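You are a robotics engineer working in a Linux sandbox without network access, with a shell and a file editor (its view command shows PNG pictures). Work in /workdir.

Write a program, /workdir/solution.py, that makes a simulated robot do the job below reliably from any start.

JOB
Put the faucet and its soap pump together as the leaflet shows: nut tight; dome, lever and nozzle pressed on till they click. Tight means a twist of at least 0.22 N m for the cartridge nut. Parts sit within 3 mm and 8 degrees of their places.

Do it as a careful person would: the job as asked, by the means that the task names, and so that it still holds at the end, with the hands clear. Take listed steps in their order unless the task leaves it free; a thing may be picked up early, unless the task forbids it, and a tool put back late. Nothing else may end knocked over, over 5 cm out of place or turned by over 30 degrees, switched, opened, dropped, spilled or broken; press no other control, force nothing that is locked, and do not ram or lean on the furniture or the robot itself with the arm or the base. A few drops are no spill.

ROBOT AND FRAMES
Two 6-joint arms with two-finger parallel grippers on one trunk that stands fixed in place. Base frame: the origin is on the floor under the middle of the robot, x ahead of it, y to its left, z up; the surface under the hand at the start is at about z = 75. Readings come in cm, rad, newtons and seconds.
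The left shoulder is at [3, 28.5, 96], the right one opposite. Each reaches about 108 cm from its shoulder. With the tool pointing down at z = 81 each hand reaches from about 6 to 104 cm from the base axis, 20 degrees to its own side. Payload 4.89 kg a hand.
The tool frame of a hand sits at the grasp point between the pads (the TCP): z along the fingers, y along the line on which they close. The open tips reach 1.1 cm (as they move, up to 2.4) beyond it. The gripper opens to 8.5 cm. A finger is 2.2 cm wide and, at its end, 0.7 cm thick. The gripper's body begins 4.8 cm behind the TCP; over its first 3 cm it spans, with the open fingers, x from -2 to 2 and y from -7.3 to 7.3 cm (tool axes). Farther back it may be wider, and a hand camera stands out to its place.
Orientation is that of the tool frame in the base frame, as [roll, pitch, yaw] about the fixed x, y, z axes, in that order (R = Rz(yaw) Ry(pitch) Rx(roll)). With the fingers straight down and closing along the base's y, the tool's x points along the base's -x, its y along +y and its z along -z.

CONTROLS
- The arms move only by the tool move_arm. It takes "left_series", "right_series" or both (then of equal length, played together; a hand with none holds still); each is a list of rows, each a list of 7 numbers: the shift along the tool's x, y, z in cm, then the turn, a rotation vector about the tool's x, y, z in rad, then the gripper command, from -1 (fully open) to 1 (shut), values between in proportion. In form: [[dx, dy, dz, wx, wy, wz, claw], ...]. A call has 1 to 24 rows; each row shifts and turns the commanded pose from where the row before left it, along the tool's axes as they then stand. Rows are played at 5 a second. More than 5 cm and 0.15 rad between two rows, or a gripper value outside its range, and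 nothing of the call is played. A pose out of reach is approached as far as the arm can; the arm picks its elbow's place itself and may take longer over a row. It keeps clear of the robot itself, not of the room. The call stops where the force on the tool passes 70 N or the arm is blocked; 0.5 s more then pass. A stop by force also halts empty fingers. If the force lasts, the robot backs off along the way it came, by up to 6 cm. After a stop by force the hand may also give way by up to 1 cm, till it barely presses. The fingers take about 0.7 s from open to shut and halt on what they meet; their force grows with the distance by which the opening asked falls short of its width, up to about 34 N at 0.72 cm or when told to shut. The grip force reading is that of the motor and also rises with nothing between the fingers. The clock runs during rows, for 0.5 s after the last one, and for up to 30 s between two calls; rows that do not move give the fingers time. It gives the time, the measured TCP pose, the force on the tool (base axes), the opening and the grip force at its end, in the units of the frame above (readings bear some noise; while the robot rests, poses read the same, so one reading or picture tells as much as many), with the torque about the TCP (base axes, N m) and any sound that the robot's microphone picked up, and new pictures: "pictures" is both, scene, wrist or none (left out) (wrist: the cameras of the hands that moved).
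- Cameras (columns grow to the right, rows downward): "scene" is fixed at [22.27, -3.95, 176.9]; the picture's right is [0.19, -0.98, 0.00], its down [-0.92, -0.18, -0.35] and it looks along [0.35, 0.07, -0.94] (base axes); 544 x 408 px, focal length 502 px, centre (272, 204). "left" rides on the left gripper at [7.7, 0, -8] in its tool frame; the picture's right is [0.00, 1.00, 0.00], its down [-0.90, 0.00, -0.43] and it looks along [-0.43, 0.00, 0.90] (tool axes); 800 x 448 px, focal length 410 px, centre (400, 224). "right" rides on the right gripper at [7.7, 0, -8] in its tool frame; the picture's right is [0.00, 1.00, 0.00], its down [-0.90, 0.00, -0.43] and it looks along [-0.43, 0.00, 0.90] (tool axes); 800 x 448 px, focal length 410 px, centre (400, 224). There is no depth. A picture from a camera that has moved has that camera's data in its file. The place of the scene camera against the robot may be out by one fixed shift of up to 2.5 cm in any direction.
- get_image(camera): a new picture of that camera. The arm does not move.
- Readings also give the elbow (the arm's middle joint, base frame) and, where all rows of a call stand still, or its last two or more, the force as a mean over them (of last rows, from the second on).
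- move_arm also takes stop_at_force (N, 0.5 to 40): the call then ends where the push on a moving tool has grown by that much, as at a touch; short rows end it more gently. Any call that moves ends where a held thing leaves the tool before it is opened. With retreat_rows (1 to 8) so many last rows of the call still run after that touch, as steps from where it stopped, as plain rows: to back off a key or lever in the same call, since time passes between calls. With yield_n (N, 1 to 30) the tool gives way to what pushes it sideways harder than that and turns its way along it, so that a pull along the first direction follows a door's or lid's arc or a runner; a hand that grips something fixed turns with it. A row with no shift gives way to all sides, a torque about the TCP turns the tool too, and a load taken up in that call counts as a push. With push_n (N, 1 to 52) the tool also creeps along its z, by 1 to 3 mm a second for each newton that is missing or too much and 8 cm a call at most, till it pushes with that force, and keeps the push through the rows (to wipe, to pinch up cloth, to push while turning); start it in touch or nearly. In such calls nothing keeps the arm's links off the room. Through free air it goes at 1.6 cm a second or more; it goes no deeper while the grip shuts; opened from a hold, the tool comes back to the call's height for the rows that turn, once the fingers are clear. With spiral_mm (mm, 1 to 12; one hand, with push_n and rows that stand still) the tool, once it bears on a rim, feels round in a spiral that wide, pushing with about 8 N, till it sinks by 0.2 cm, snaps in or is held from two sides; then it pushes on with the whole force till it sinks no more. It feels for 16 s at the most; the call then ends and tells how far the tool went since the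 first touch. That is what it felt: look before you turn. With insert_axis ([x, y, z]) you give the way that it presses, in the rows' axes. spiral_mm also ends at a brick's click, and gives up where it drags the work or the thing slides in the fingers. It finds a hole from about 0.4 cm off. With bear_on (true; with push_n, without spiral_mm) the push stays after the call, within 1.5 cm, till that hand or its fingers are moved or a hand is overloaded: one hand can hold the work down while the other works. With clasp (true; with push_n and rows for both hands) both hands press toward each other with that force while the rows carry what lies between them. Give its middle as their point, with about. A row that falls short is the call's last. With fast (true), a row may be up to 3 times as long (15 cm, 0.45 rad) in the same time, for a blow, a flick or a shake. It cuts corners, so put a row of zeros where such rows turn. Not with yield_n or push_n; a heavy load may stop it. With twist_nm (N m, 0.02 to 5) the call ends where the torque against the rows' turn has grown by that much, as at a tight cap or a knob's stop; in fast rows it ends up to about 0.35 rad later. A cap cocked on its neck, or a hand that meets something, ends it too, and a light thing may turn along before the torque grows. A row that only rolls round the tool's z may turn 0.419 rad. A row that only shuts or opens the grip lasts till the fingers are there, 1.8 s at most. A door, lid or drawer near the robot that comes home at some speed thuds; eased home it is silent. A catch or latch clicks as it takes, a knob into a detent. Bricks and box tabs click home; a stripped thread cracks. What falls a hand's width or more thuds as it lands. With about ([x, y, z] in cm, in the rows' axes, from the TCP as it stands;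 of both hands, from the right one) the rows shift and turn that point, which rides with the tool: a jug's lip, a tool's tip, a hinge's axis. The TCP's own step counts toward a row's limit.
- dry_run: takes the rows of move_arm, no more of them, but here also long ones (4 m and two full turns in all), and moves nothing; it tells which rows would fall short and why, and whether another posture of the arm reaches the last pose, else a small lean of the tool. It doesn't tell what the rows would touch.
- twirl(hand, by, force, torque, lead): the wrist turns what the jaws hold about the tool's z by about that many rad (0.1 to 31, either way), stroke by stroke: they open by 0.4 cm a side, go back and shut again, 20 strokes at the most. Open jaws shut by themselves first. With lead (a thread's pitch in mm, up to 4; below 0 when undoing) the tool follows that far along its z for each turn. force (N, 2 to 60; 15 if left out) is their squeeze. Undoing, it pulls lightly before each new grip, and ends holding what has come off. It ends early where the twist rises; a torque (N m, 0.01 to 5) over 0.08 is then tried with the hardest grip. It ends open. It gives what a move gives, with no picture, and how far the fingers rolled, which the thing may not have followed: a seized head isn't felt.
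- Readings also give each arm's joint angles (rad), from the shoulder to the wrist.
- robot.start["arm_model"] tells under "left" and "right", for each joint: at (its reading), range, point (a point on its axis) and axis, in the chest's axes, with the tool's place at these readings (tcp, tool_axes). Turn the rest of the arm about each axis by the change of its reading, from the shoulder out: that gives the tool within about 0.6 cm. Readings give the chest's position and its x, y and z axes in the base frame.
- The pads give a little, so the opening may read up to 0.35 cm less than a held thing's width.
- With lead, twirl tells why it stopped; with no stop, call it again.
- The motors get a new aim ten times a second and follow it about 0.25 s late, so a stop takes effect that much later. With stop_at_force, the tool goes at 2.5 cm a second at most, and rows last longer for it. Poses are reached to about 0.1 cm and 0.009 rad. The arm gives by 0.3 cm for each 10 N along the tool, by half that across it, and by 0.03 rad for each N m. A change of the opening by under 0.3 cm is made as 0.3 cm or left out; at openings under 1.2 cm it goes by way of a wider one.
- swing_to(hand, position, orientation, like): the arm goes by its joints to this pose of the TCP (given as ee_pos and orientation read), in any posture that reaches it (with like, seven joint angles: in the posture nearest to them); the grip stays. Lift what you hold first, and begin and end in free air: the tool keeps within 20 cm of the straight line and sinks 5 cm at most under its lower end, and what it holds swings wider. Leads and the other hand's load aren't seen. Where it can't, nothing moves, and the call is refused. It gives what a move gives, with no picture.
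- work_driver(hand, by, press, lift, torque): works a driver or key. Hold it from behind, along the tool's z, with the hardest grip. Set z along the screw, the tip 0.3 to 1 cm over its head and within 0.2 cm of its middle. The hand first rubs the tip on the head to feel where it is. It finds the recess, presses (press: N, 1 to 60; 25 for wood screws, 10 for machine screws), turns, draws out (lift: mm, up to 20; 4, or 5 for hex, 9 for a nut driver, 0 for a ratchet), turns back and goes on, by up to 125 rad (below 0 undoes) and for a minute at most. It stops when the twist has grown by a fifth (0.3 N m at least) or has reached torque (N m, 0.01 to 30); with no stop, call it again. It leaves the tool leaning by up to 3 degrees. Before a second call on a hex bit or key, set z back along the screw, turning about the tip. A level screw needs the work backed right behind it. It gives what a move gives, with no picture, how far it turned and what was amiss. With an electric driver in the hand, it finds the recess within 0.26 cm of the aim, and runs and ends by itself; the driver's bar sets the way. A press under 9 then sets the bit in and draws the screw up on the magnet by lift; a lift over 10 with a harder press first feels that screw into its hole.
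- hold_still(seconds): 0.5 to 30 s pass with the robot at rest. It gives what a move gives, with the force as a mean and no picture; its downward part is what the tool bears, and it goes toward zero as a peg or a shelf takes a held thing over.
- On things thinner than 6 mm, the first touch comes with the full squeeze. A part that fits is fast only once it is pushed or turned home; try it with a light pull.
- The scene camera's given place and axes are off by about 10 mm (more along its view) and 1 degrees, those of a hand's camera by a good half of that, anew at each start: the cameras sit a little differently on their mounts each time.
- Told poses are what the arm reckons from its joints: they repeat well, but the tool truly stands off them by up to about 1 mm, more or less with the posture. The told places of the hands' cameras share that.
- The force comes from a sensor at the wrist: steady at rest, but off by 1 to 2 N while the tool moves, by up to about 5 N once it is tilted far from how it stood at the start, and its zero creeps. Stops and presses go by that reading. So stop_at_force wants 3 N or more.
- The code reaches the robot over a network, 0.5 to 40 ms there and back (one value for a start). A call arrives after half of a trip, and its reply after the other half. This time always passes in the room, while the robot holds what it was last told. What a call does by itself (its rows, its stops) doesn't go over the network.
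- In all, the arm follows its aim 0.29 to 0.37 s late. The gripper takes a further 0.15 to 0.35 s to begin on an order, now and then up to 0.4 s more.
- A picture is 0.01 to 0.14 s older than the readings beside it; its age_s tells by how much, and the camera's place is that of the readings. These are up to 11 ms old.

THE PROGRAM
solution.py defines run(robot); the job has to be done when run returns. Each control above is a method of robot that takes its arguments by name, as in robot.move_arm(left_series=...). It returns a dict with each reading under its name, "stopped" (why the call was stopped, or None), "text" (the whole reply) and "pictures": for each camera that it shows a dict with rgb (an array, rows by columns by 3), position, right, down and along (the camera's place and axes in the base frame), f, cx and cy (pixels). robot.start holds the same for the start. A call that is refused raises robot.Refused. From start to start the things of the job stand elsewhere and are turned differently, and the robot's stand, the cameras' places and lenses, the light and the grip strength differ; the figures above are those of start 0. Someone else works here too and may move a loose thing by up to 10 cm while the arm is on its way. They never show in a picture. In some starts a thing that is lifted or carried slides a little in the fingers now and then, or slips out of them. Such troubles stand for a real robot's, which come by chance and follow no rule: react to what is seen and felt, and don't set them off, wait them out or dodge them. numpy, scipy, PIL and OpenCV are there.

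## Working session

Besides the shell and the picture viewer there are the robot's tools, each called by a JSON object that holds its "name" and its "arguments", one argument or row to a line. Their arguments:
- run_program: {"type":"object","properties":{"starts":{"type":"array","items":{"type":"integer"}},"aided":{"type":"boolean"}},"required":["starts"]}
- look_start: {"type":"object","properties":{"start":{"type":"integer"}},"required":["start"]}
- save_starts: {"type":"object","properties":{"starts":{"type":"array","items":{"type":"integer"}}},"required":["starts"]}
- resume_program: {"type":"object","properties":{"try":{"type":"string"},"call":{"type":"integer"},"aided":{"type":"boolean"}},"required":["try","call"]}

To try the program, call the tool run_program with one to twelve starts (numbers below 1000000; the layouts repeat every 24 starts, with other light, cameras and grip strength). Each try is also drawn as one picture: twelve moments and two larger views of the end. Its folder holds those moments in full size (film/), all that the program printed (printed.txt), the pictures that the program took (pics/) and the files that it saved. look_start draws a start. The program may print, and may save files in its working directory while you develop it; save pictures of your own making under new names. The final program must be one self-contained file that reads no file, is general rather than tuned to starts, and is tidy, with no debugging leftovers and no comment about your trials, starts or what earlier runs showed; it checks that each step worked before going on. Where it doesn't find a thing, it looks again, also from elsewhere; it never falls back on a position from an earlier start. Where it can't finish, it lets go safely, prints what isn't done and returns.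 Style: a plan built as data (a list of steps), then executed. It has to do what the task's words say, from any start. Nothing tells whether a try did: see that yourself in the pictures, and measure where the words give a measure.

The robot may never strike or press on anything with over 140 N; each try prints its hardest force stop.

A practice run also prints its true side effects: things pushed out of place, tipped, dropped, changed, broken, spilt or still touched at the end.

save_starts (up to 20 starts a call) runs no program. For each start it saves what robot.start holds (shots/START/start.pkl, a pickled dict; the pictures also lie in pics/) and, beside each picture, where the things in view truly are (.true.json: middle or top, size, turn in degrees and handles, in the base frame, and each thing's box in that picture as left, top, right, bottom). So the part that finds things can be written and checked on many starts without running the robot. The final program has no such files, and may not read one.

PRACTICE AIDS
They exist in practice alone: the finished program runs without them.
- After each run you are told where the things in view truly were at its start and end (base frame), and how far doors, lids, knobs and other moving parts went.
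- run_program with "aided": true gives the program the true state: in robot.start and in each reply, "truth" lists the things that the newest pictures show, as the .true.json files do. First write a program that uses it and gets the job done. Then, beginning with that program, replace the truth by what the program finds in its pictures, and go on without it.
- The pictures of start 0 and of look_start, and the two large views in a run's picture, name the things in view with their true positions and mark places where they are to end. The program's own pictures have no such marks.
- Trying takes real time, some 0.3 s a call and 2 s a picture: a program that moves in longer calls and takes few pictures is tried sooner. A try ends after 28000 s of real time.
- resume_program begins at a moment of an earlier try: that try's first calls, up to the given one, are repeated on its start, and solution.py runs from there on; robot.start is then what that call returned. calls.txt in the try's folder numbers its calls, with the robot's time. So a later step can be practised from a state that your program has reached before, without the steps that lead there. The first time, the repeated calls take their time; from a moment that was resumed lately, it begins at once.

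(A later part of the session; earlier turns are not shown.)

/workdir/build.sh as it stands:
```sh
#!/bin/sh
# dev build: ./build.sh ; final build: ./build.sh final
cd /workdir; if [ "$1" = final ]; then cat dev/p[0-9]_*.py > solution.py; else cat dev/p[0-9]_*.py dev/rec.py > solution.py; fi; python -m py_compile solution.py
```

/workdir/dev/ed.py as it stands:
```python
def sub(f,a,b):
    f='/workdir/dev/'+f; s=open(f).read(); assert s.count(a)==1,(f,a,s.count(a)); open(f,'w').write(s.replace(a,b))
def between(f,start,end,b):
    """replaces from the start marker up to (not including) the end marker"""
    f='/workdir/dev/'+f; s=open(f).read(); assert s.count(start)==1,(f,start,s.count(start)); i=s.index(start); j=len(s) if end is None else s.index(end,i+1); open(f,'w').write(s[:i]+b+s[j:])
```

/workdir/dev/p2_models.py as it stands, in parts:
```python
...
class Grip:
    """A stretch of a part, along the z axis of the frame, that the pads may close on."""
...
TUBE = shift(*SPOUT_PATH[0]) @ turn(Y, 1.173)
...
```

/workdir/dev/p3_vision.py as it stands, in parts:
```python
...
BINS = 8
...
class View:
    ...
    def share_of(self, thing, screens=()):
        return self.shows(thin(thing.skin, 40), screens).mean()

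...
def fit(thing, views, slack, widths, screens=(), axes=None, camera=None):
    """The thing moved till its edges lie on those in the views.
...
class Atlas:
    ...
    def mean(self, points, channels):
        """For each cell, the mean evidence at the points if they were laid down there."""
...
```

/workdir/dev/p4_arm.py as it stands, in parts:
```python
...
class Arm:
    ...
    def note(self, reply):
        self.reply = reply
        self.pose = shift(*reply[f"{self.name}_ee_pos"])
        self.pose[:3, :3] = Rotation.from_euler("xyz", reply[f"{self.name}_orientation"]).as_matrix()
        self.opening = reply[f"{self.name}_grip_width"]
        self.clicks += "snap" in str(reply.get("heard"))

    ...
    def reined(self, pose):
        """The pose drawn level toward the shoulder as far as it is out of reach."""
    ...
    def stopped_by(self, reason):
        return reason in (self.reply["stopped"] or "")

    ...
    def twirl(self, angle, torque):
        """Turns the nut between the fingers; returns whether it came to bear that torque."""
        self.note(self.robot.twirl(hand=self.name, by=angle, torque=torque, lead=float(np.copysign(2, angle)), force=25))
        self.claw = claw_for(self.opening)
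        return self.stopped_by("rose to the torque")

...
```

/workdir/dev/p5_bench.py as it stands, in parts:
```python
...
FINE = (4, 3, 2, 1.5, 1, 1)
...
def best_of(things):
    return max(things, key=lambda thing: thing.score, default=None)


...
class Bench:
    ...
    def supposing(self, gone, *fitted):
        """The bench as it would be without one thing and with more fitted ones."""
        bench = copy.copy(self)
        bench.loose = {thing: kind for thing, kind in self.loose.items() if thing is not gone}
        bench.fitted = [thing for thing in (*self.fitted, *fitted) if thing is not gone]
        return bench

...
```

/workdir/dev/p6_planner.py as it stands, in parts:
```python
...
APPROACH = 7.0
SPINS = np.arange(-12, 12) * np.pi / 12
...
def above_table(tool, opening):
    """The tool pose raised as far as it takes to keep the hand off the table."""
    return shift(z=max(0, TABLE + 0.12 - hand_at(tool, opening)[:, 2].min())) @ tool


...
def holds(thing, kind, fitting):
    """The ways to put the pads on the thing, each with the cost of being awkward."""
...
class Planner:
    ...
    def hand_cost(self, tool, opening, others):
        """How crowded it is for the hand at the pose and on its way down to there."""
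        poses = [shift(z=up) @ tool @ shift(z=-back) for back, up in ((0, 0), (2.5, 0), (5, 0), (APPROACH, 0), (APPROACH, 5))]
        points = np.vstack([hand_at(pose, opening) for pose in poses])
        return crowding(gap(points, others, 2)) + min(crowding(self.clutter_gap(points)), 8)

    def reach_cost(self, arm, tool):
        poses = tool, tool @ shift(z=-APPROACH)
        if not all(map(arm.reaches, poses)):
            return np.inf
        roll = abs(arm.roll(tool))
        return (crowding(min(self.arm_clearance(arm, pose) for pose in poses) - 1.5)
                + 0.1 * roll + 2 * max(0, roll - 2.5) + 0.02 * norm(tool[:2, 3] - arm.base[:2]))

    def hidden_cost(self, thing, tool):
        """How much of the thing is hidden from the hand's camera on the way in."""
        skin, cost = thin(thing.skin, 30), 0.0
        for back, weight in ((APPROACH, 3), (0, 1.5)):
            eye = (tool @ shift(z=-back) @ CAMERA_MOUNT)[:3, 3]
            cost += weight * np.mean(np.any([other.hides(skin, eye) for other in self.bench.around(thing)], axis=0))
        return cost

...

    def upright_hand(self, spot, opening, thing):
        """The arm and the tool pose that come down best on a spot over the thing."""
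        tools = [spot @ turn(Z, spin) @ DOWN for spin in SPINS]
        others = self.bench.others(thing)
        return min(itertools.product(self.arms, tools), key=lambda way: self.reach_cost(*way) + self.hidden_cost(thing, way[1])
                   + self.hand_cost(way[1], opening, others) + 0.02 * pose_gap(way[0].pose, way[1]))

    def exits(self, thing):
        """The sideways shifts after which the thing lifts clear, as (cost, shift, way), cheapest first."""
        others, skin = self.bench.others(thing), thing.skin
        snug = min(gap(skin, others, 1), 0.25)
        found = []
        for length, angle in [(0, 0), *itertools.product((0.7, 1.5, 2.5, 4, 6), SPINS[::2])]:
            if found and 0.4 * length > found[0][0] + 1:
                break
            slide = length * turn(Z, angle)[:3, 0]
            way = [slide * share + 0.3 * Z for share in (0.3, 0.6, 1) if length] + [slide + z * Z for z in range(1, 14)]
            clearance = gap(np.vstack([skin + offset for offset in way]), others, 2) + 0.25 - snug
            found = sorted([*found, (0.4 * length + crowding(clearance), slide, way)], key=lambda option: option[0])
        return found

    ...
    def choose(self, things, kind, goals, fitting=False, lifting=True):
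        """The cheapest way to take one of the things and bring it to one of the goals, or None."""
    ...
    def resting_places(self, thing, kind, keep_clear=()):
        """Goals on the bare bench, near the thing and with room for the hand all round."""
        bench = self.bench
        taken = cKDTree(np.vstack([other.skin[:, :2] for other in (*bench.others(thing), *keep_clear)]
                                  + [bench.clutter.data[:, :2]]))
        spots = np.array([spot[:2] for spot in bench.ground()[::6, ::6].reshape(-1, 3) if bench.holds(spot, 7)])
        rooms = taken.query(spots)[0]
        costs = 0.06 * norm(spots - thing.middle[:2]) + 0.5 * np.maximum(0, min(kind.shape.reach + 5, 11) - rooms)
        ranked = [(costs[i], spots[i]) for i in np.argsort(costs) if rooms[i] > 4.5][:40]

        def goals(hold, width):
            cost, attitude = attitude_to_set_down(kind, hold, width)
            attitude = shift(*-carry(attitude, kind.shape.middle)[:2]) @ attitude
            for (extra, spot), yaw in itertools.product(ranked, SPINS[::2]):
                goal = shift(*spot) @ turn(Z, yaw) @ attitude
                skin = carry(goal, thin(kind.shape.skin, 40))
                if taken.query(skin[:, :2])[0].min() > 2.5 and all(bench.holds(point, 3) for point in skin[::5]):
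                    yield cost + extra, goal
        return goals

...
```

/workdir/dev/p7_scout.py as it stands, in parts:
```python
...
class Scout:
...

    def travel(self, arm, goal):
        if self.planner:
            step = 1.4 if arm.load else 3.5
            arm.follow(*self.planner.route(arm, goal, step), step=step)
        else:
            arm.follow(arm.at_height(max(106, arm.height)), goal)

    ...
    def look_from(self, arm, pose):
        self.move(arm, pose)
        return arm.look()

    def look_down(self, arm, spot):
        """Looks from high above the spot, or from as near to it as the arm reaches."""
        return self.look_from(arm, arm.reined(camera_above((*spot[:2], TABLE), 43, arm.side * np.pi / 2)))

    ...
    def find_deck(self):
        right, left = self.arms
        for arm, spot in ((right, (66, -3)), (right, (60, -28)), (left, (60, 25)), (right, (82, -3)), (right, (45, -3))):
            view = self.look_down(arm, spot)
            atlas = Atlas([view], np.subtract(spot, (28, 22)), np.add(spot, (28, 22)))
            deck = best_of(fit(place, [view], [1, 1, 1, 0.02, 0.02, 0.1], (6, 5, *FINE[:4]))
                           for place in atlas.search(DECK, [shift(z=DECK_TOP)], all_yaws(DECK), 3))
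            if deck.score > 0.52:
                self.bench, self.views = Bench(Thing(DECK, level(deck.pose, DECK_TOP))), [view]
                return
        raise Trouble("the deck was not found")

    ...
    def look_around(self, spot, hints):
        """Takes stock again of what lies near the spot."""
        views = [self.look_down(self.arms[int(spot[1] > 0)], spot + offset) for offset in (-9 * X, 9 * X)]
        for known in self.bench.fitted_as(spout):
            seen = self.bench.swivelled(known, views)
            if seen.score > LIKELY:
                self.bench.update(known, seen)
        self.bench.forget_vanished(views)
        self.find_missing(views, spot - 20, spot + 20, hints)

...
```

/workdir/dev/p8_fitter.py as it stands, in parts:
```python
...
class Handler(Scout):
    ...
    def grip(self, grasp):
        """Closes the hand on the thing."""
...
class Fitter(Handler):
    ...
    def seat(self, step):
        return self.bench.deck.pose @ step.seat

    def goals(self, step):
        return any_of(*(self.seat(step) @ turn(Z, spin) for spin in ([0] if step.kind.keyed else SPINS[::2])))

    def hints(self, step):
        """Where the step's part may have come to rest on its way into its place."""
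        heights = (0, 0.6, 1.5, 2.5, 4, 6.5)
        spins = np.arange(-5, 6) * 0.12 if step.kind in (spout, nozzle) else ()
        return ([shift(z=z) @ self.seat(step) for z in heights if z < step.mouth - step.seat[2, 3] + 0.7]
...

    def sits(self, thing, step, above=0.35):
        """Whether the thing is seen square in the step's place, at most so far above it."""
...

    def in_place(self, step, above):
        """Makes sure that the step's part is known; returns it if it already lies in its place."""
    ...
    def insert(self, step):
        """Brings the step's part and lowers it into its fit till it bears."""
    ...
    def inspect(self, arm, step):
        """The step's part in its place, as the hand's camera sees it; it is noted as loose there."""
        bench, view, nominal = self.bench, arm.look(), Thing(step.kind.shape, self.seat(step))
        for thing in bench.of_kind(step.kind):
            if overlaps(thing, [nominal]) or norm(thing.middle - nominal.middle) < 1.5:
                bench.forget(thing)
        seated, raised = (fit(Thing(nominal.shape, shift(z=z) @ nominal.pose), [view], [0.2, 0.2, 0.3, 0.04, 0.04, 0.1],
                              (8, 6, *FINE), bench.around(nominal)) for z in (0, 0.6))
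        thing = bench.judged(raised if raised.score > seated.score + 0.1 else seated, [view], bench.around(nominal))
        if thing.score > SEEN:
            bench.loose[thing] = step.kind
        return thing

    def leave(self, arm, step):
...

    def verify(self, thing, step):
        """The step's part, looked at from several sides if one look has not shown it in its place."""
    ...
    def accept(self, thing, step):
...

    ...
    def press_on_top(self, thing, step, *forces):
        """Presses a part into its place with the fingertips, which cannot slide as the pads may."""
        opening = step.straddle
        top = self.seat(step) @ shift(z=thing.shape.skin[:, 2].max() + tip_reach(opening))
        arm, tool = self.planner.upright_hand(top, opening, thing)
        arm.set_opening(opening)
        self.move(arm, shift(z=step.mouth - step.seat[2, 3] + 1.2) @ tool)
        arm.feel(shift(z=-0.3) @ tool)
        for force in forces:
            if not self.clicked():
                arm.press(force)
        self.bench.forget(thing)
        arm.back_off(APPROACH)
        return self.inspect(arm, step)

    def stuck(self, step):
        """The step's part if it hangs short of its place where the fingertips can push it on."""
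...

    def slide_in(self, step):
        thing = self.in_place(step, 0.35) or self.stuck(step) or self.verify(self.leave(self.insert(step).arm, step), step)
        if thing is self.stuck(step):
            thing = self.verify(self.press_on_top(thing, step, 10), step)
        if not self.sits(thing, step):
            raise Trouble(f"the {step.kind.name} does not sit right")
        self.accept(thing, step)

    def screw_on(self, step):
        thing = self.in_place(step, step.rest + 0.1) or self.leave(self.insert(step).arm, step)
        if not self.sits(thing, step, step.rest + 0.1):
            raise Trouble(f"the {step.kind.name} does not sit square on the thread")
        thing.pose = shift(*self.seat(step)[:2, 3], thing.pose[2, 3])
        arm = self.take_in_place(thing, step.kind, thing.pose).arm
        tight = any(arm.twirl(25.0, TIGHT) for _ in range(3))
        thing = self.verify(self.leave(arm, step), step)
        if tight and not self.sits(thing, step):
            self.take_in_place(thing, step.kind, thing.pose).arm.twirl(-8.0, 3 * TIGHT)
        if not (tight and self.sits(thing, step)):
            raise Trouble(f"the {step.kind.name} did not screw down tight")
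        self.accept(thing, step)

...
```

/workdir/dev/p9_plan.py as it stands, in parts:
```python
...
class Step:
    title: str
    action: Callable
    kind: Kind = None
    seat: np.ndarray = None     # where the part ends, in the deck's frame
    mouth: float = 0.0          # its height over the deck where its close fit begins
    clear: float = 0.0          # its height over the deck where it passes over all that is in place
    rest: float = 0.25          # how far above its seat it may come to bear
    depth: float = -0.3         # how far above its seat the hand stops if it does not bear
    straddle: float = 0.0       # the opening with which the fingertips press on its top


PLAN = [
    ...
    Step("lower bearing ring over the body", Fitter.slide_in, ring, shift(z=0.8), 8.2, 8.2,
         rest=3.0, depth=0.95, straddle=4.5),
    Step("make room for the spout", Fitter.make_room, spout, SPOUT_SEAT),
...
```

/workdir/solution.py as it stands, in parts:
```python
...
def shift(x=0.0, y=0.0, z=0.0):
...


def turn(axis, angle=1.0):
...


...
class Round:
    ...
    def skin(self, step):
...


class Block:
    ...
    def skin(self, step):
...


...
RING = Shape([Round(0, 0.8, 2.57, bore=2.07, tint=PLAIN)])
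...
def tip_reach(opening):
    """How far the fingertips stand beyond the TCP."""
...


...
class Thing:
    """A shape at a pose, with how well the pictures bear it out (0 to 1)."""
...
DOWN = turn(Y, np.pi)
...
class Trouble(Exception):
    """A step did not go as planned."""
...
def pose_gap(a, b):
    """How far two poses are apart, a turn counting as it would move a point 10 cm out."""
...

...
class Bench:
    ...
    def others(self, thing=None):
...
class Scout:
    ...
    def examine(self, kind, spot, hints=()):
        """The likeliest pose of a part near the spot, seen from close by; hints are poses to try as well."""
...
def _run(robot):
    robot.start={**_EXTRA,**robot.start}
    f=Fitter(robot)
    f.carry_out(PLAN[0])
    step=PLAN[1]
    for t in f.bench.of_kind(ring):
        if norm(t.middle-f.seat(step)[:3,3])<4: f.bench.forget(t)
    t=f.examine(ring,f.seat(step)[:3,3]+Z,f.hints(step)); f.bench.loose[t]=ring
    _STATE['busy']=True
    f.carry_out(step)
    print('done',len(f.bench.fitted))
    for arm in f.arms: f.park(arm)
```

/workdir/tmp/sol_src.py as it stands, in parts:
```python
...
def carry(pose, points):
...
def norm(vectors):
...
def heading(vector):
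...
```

```bash
cd /workdir && tail -n 16 solution.py > tmp/resume_tail.py && python - <<'E'
import sys; sys.path.insert(0,'dev')
from ed import *
between('p6_planner.py',"    def upright_hand(self","    def exits(self",'''    def hand_over(self, thing, spot, hand, opening):
        """The arm and the tool pose that come down best on the thing; hand is the tool's pose over the spot."""
        def cost(way):
            arm, tool = way
            return (self.reach_cost(arm, tool) + self.hidden_cost(thing, tool)
                    + self.hand_cost(tool, opening, self.bench.others(thing)) + 0.02 * pose_gap(arm.pose, tool))

        return min(itertools.product(self.arms, [spot @ turn(Z, spin) @ hand for spin in SPINS]), key=cost)

''')
sub('p8_fitter.py','''        top = self.seat(step) @ shift(z=thing.shape.skin[:, 2].max() + tip_reach(opening))
        arm, tool = self.planner.upright_hand(top, opening, thing)
''','''        top = self.seat(step) @ shift(z=thing.shape.skin[:, 2].max())
        hand = DOWN @ turn(Y, step.slant) @ shift(1.1 * np.sign(step.slant), 0, -tip_reach(opening))
        arm, tool = self.planner.hand_over(thing, top, hand, opening)
''')
sub('p8_fitter.py',"raised.score > seated.score + 0.1 else","raised.score > seated.score + 0.06 else")
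sub('p9_plan.py',"""    straddle: float = 0.0       # the opening with which the fingertips press on its top
""","""    straddle: float = 0.0       # the opening with which the fingertips press on its top
    slant: float = 0.0          # how far they slant for that, to keep the palm off the body
""")
sub('p9_plan.py',"depth=0.95, straddle=4.5)","depth=0.95, straddle=4.5, slant=0.75)")
E
head -3 tmp/resume_tail.py | cut -c1-80; ./build.sh && cat tmp/resume_tail.py >> solution.py && python -m py_compile solution.py && grep -c _EXTRA solution.py
```

```text
        _pickle.dump(_LOG,open('log.pkl','wb')); _pickle.dump(_FITS,open('fits.p

_EXTRA={'arm_model': {'left': {'at': [-0.00175, 0.18972, 0.0, 1.48056, 1.67045, 
2
```

```bash
cd /workdir && sed -i 1d tmp/resume_tail.py && ./build.sh && cat tmp/resume_tail.py >> solution.py && python -m py_compile solution.py && echo ok
```

```text
ok
```

{"name": "resume_program", "arguments": {
  "try": "023_start43",
  "call": 60
}}

```text
start 43: the program ran to its end; ended at 370 s after 74 calls; force stops 0; side effects: none; picture: runs/026_start43/film.png
truly, at the start (base frame, cm): bearing ring middle [91.4, -33.5, 75.4], turned -109.0 degrees; bearing ring middle [55.7, -22.1, 75.4], turned -89.0 degrees; swivel spout middle [72.3, 15.0, 78.3], turned -147.0 degrees; faucet cartridge middle [78.5, -17.0, 78.2], turned -151.0 degrees; soap pump middle [59.9, 32.9, 77.9], turned -156.0 degrees; cartridge nut middle [70.2, -18.3, 75.9], turned -144.0 degrees; dome cover middle [66.6, -30.5, 76.3], turned -113.0 degrees; faucet lever middle [56.2, -7.2, 76.9], turned 124.0 degrees; pump nozzle middle [80.8, 31.2, 76.2], turned 120.0 degrees; pump block middle [72.0, 30.5, 76.0], turned -90.0 degrees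; spout rest middle [66.2, 19.7, 77.5], turned -98.0 degrees; kick board clip middle [55.8, -40.5, 75.7], turned -90.0 degrees
truly, at the end (base frame, cm): bearing ring middle [91.4, -33.5, 75.4], turned -109.0 degrees; bearing ring middle [66.5, 3.5, 83.6], turned -57.0 degrees; swivel spout middle [72.3, 15.0, 78.3], turned -147.0 degrees; faucet cartridge middle [78.5, -17.0, 78.2], turned -151.0 degrees; soap pump middle [59.9, 32.9, 77.9], turned -156.0 degrees; cartridge nut middle [70.2, -18.3, 75.9], turned -144.0 degrees; dome cover middle [66.6, -30.5, 76.3], turned -113.0 degrees; faucet lever middle [56.2, -7.2, 76.9], turned 124.0 degrees; pump nozzle middle [80.8, 31.2, 76.2], turned 120.0 degrees; oak kick board middle [63.0, -49.9, 80.4], turned -180.0 degrees; kick board clip middle [55.8, -40.5, 75.7], turned -90.0 degrees; board rest middle [63.0, -49.2, 76.3], turned 180.0 degrees; kick board clip middle [68.8, -40.5, 75.7], turned -90.0 degrees; pump block middle [72.0, 30.5, 76.0], turned -90.0 degrees; cabinet floor panel middle [63.0, -70.5, 76.9], turned -90.0 degrees
done 1
```

```bash
cd /workdir && cut -c1-220 runs/026_start43/dev.txt
```

```text
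[0] STEP find the deck and the parts 156
[50] EXAMINE bearing ring at [58.07 -6.36 77.36] -> 0.3 [62.14 -6.99 84.32] lean 76.0 cpu 4
[57] EXAMINE bearing ring at [ 84.47 -52.76  77.42] -> 0.36 [ 87.78 -49.77  77.43] lean 94.0 cpu 4
[66] EXAMINE bearing ring at [85.82 21.71 77.56] -> 0.39 [85.93 16.82 77.24] lean 82.0 cpu 4
[73] EXAMINE bearing ring at [66.54  3.38 83.8 ] -> 0.7 [66.49  3.47 83.19] lean 0.0 cpu 2
[73] STEP lower bearing ring over the body 0
```

```bash
cd /workdir && python - <<'E'
import sys; sys.path.insert(0,'dev')
from ed import *
between('p8_fitter.py',"    def slide_in(self, step):","    def screw_on(self",'''    def slide_in(self, step):
        thing = self.in_place(step, 0.35) or self.stuck(step) or self.leave(self.insert(step).arm, step)
        if thing is self.stuck(step):
            thing = self.press_on_top(thing, step, 10)
        thing = self.verify(thing, step)
        if not self.sits(thing, step):
            raise Trouble(f"the {step.kind.name} does not sit right")
        self.accept(thing, step)

''')
s=open('tmp/resume_tail.py').read()
s=s.replace("t=f.examine(ring,f.seat(step)[:3,3]+Z,f.hints(step))","t=Thing(RING,shift(z=0.6)@f.seat(step),0.8)")
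open('tmp/resume_tail.py','w').write(s)
E
./build.sh && cat tmp/resume_tail.py >> solution.py && python -m py_compile solution.py && echo ok
```

```text
ok
```

{"name": "resume_program", "arguments": {
  "try": "023_start43",
  "call": 60
}}

```text
start 43: the program ran to its end; ended at 377 s after 74 calls; force stops 0; side effects: none; picture: runs/027_start43/film.png
truly, at the start (base frame, cm): bearing ring middle [91.4, -33.5, 75.4], turned -109.0 degrees; bearing ring middle [55.7, -22.1, 75.4], turned -89.0 degrees; swivel spout middle [72.3, 15.0, 78.3], turned -147.0 degrees; faucet cartridge middle [78.5, -17.0, 78.2], turned -151.0 degrees; soap pump middle [59.9, 32.9, 77.9], turned -156.0 degrees; cartridge nut middle [70.2, -18.3, 75.9], turned -144.0 degrees; dome cover middle [66.6, -30.5, 76.3], turned -113.0 degrees; faucet lever middle [56.2, -7.2, 76.9], turned 124.0 degrees; pump nozzle middle [80.8, 31.2, 76.2], turned 120.0 degrees; pump block middle [72.0, 30.5, 76.0], turned -90.0 degrees; spout rest middle [66.2, 19.7, 77.5], turned -98.0 degrees; kick board clip middle [55.8, -40.5, 75.7], turned -90.0 degrees
truly, at the end (base frame, cm): bearing ring middle [91.4, -33.5, 75.4], turned -109.0 degrees; bearing ring middle [66.5, 3.5, 83.2], turned -56.0 degrees; swivel spout middle [72.3, 15.0, 78.3], turned -147.0 degrees; faucet cartridge middle [78.5, -17.0, 78.2], turned -151.0 degrees; soap pump middle [59.9, 32.9, 77.9], turned -156.0 degrees; cartridge nut middle [70.2, -18.3, 75.9], turned -144.0 degrees; dome cover middle [66.6, -30.5, 76.3], turned -113.0 degrees; faucet lever middle [56.2, -7.2, 76.9], turned 124.0 degrees; pump nozzle middle [80.8, 31.2, 76.2], turned 120.0 degrees; oak kick board middle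 [63.0, -49.9, 80.4], turned -180.0 degrees; kick board clip middle [55.8, -40.5, 75.7], turned -90.0 degrees; board rest middle [63.0, -49.2, 76.3], turned 180.0 degrees; kick board clip middle [68.8, -40.5, 75.7], turned -90.0 degrees; pump block middle [72.0, 30.5, 76.0], turned -90.0 degrees; cabinet floor panel middle [63.0, -70.5, 76.9], turned -90.0 degrees
done 1
```

```bash
cd /workdir && cut -c1-220 runs/027_start43/dev.txt
```

```text
[0] STEP find the deck and the parts 156
[51] EXAMINE bearing ring at [58.14 -6.34 77.36] -> 0.29 [63.56 -0.87 84.53] lean 69.0 cpu 9
[58] EXAMINE bearing ring at [ 84.38 -51.82  77.36] -> 0.38 [ 88.12 -49.85  77.46] lean 92.0 cpu 6
[65] EXAMINE bearing ring at [ 98.86 -17.94  77.7 ] -> 0.51 [ 98.09 -18.38  77.6 ] lean 66.0 cpu 5
[65] STEP lower bearing ring over the body 0
[66] move_arm r 1 {} pos [91.7, -22.99, 93.91] F [-0.3, -0.9, -0.8] w 4.54 0.1 
[68] move_arm r 21 {'stop_at_force': 5.0} pos [66.38, 4.01, 85.97] F [-0.1, 0.2, 0.9] w 4.54 0.2 stopped in row 21 (right hand): touch
[69] move_arm r 12 {'push_n': 10, 'insert_axis': [-0.6831007735084311, -0.0011631528538499913, 0.7303232026353956]} pos [66.39, 4.02, 85.92] F [-1.2, -2.3, 11.4] w 4.57 1.5 
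[72]   fit RING 0.84 moved [-0.02 -0.15  0.04] [0.5 0.3 0. ] in deck [-0.02 -0.15  0.84]
[72]   fit RING 0.78 moved [ 0.02 -0.14  0.04] [0.2 0.1 0. ] in deck [ 0.02 -0.14  1.44]
```

```bash
cd /workdir && awk 'length>120{print FILENAME":"FNR": "$0}' dev/p[0-9]_*.py
```

```text
dev/p2_models.py:110:              (Grip(shift(z=2.9), 5.15, 1.6, 12), *(Grip(TUBE @ shift(z=along), 1.95, 0.8) for along in (3.8, 6.5, 9.5))),
dev/p2_models.py:114:                  (Grip(shift(z=4.3), 2.2, 0.45), Grip(shift(z=2.4), 2.95, 0.6), Grip(shift(z=4.65), 2.2, 0.3)), slant=0.3)
dev/p3_vision.py:281:                 edges = self.mean(carry(turn(Z, yaw), points), np.rint((angles + yaw) * BINS / np.pi).astype(int) % BINS)
dev/p3_vision.py:286:             found += [(best[i, j], i, j, best_yaw[i, j], rest) for i, j in peaks[np.argsort(-best[tuple(peaks.T)])[:200]]]
dev/p4_arm.py:155:             if norm(self.reply[f"{self.name}_force"]) > 10 or self.reply["stopped"] and not self.stopped_by("left the tool"):
dev/p4_arm.py:175:         self.note(self.robot.twirl(hand=self.name, by=angle, torque=torque, lead=float(np.copysign(2, angle)), force=25))
dev/p5_bench.py:32:     return Thing(thing.shape, thing.pose @ turn(Z, yaws[np.argmax(ndimage.gaussian_filter1d(scores, 1.0, mode="wrap"))]))
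dev/p5_bench.py:94:         return best_of([starts[10], *(fit(start, views, slack, (7, 6, 5, *FINE), screens, known.pose) for start in starts
dev/p6_planner.py:72:                 if rise < min(grip.reach + 0.05, 0.7) and above_table(raised, grip.width + spare)[2, 3] < raised[2, 3] + 0.1:
dev/p6_planner.py:119:         poses = [shift(z=up) @ tool @ shift(z=-back) for back, up in ((0, 0), (2.5, 0), (5, 0), (APPROACH, 0), (APPROACH, 5))]
dev/p6_planner.py:190:         options = [(cost + exits[thing][0][0], *option, thing) for thing in things for cost, *option in holds(thing, kind, fitting)]
dev/p7_scout.py:68:         for arm, spot in ((right, (66, -3)), (right, (60, -28)), (left, (60, 25)), (right, (82, -3)), (right, (45, -3))):
dev/p7_scout.py:100:             self.views += [self.look_from(arm, arm.reined(shift(*over) @ turn(Z, heading(over - arm.base) + side) @ DOWN))
dev/p8_fitter.py:79:             changes += [shift(z=z) @ turn(Y, pitch) @ turn(Z, spin) for pitch in np.arange(-7, 8) * 0.15 for z in (0, 0.7)
dev/p8_fitter.py:408:             then = Planner(bench.supposing(cover, barrier), self.arms).choose([thing], kind, self.goals(to_come[kind]), True)
```

```bash
cd /workdir && python - <<'E'
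import sys; sys.path.insert(0,'dev')
from ed import *
sub('p2_models.py',"1.6, 12), *(Grip(TUBE","1.6, 12),\n              *(Grip(TUBE")
sub('p2_models.py',"""                 (Grip(shift(z=4.3), 2.2, 0.45), Grip(shift(z=2.4), 2.95, 0.6), Grip(shift(z=4.65), 2.2, 0.3)), slant=0.3)""",
"""                 (Grip(shift(z=4.3), 2.2, 0.45), Grip(shift(z=2.4), 2.95, 0.6), Grip(shift(z=4.65), 2.2, 0.3)),
                 slant=0.3)""")
sub('p3_vision.py',"""                edges = self.mean(carry(turn(Z, yaw), points), np.rint((angles + yaw) * BINS / np.pi).astype(int) % BINS)
""","""                bins = np.rint((angles + yaw) * BINS / np.pi).astype(int) % BINS
                edges = self.mean(carry(turn(Z, yaw), points), bins)
""")
sub('p3_vision.py',"""            found += [(best[i, j], i, j, best_yaw[i, j], rest) for i, j in peaks[np.argsort(-best[tuple(peaks.T)])[:200]]]
""","""            highest = peaks[np.argsort(-best[tuple(peaks.T)])[:200]]
            found += [(best[i, j], i, j, best_yaw[i, j], rest) for i, j in highest]
""")
sub('p4_arm.py',"""            if norm(self.reply[f"{self.name}_force"]) > 10 or self.reply["stopped"] and not self.stopped_by("left the tool"):
                break
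""","""            if self.force > 10 or (self.reply["stopped"] and not self.stopped_by("left the tool")):
                break
""")
sub('p4_arm.py',"""        self.opening = reply[f"{self.name}_grip_width"]
""","""        self.opening, self.force = reply[f"{self.name}_grip_width"], norm(reply[f"{self.name}_force"])
""")
sub('p4_arm.py',"""        self.note(self.robot.twirl(hand=self.name, by=angle, torque=torque, lead=float(np.copysign(2, angle)), force=25))
""","""        lead = float(np.copysign(2, angle))
        self.note(self.robot.twirl(hand=self.name, by=angle, torque=torque, lead=lead, force=25))
""")
sub('p5_bench.py',"""    return Thing(thing.shape, thing.pose @ turn(Z, yaws[np.argmax(ndimage.gaussian_filter1d(scores, 1.0, mode="wrap"))]))
""","""    yaw = yaws[np.argmax(ndimage.gaussian_filter1d(scores, 1.0, mode="wrap"))]
    return Thing(thing.shape, thing.pose @ turn(Z, yaw))
""")
sub('p5_bench.py',"""        return best_of([starts[10], *(fit(start, views, slack, (7, 6, 5, *FINE), screens, known.pose) for start in starts
                                      if any(view.share_of(start) > 0.6 for view in views))])
""","""        found = [fit(start, views, slack, (7, 6, 5, *FINE), screens, known.pose) for start in starts
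                 if any(view.share_of(start) > 0.6 for view in views)]
        return best_of([Thing(known.shape, known.pose), *found])
""")
sub('p6_planner.py',"""                if rise < min(grip.reach + 0.05, 0.7) and above_table(raised, grip.width + spare)[2, 3] < raised[2, 3] + 0.1:
""","""                if (rise < min(grip.reach + 0.05, 0.7)
                        and above_table(raised, grip.width + spare)[2, 3] < raised[2, 3] + 0.1):
""")
sub('p6_planner.py',"""        poses = [shift(z=up) @ tool @ shift(z=-back) for back, up in ((0, 0), (2.5, 0), (5, 0), (APPROACH, 0), (APPROACH, 5))]
""","""        poses = [tool @ shift(z=-back) for back in (0, 2.5, 5, APPROACH)]
        poses.append(shift(z=5) @ poses[-1])
""")
sub('p6_planner.py',"""thing) for thing in things for cost, *option in holds(thing, kind, fitting)]""","""thing)
                   for thing in things for cost, *option in holds(thing, kind, fitting)]""")
sub('p7_scout.py',"""        for arm, spot in ((right, (66, -3)), (right, (60, -28)), (left, (60, 25)), (right, (82, -3)), (right, (45, -3))):
            view = self.look_down(arm, spot)
""","""        for spot in ((66, -3), (60, -28), (60, 25), (82, -3), (45, -3)):
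            view = self.look_down(self.arm_for(spot), spot)
""")
sub('p7_scout.py',"""        right, left = self.arms
        for spot""","""        for spot""")
sub('p7_scout.py',"self.look_down(self.arms[int(spot[1] > 0)], spot + offset)","self.look_down(self.arm_for(spot), spot + offset)")
sub('p7_scout.py',"""    def travel(self, arm, goal):
""","""    def arm_for(self, spot):
        return self.arms[int(spot[1] > 0)]

    def travel(self, arm, goal):
""")
sub('p7_scout.py',"""            self.views += [self.look_from(arm, arm.reined(shift(*over) @ turn(Z, heading(over - arm.base) + side) @ DOWN))
                           for side in (-0.8, 0.8)]
""","""            poses = [shift(*over) @ turn(Z, heading(over - arm.base) + side) @ DOWN for side in (-0.8, 0.8)]
            self.views += [self.look_from(arm, arm.reined(pose)) for pose in poses]
""")
sub('p8_fitter.py',"""turn(Z, spin) for pitch in np.arange(-7, 8) * 0.15 for z in (0, 0.7)
""","""turn(Z, spin)
                        for pitch in np.arange(-7, 8) * 0.15 for z in (0, 0.7)
""")
sub('p8_fitter.py',"""            then = Planner(bench.supposing(cover, barrier), self.arms).choose([thing], kind, self.goals(to_come[kind]), True)
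""","""            later = Planner(bench.supposing(cover, barrier), self.arms)
            then = later.choose([thing], kind, self.goals(to_come[kind]), fitting=True)
""")
E
./build.sh && python dev/names.py; awk 'length>120{print FILENAME":"FNR": "$0}' dev/p[0-9]_*.py
```

```text
long lines []
```

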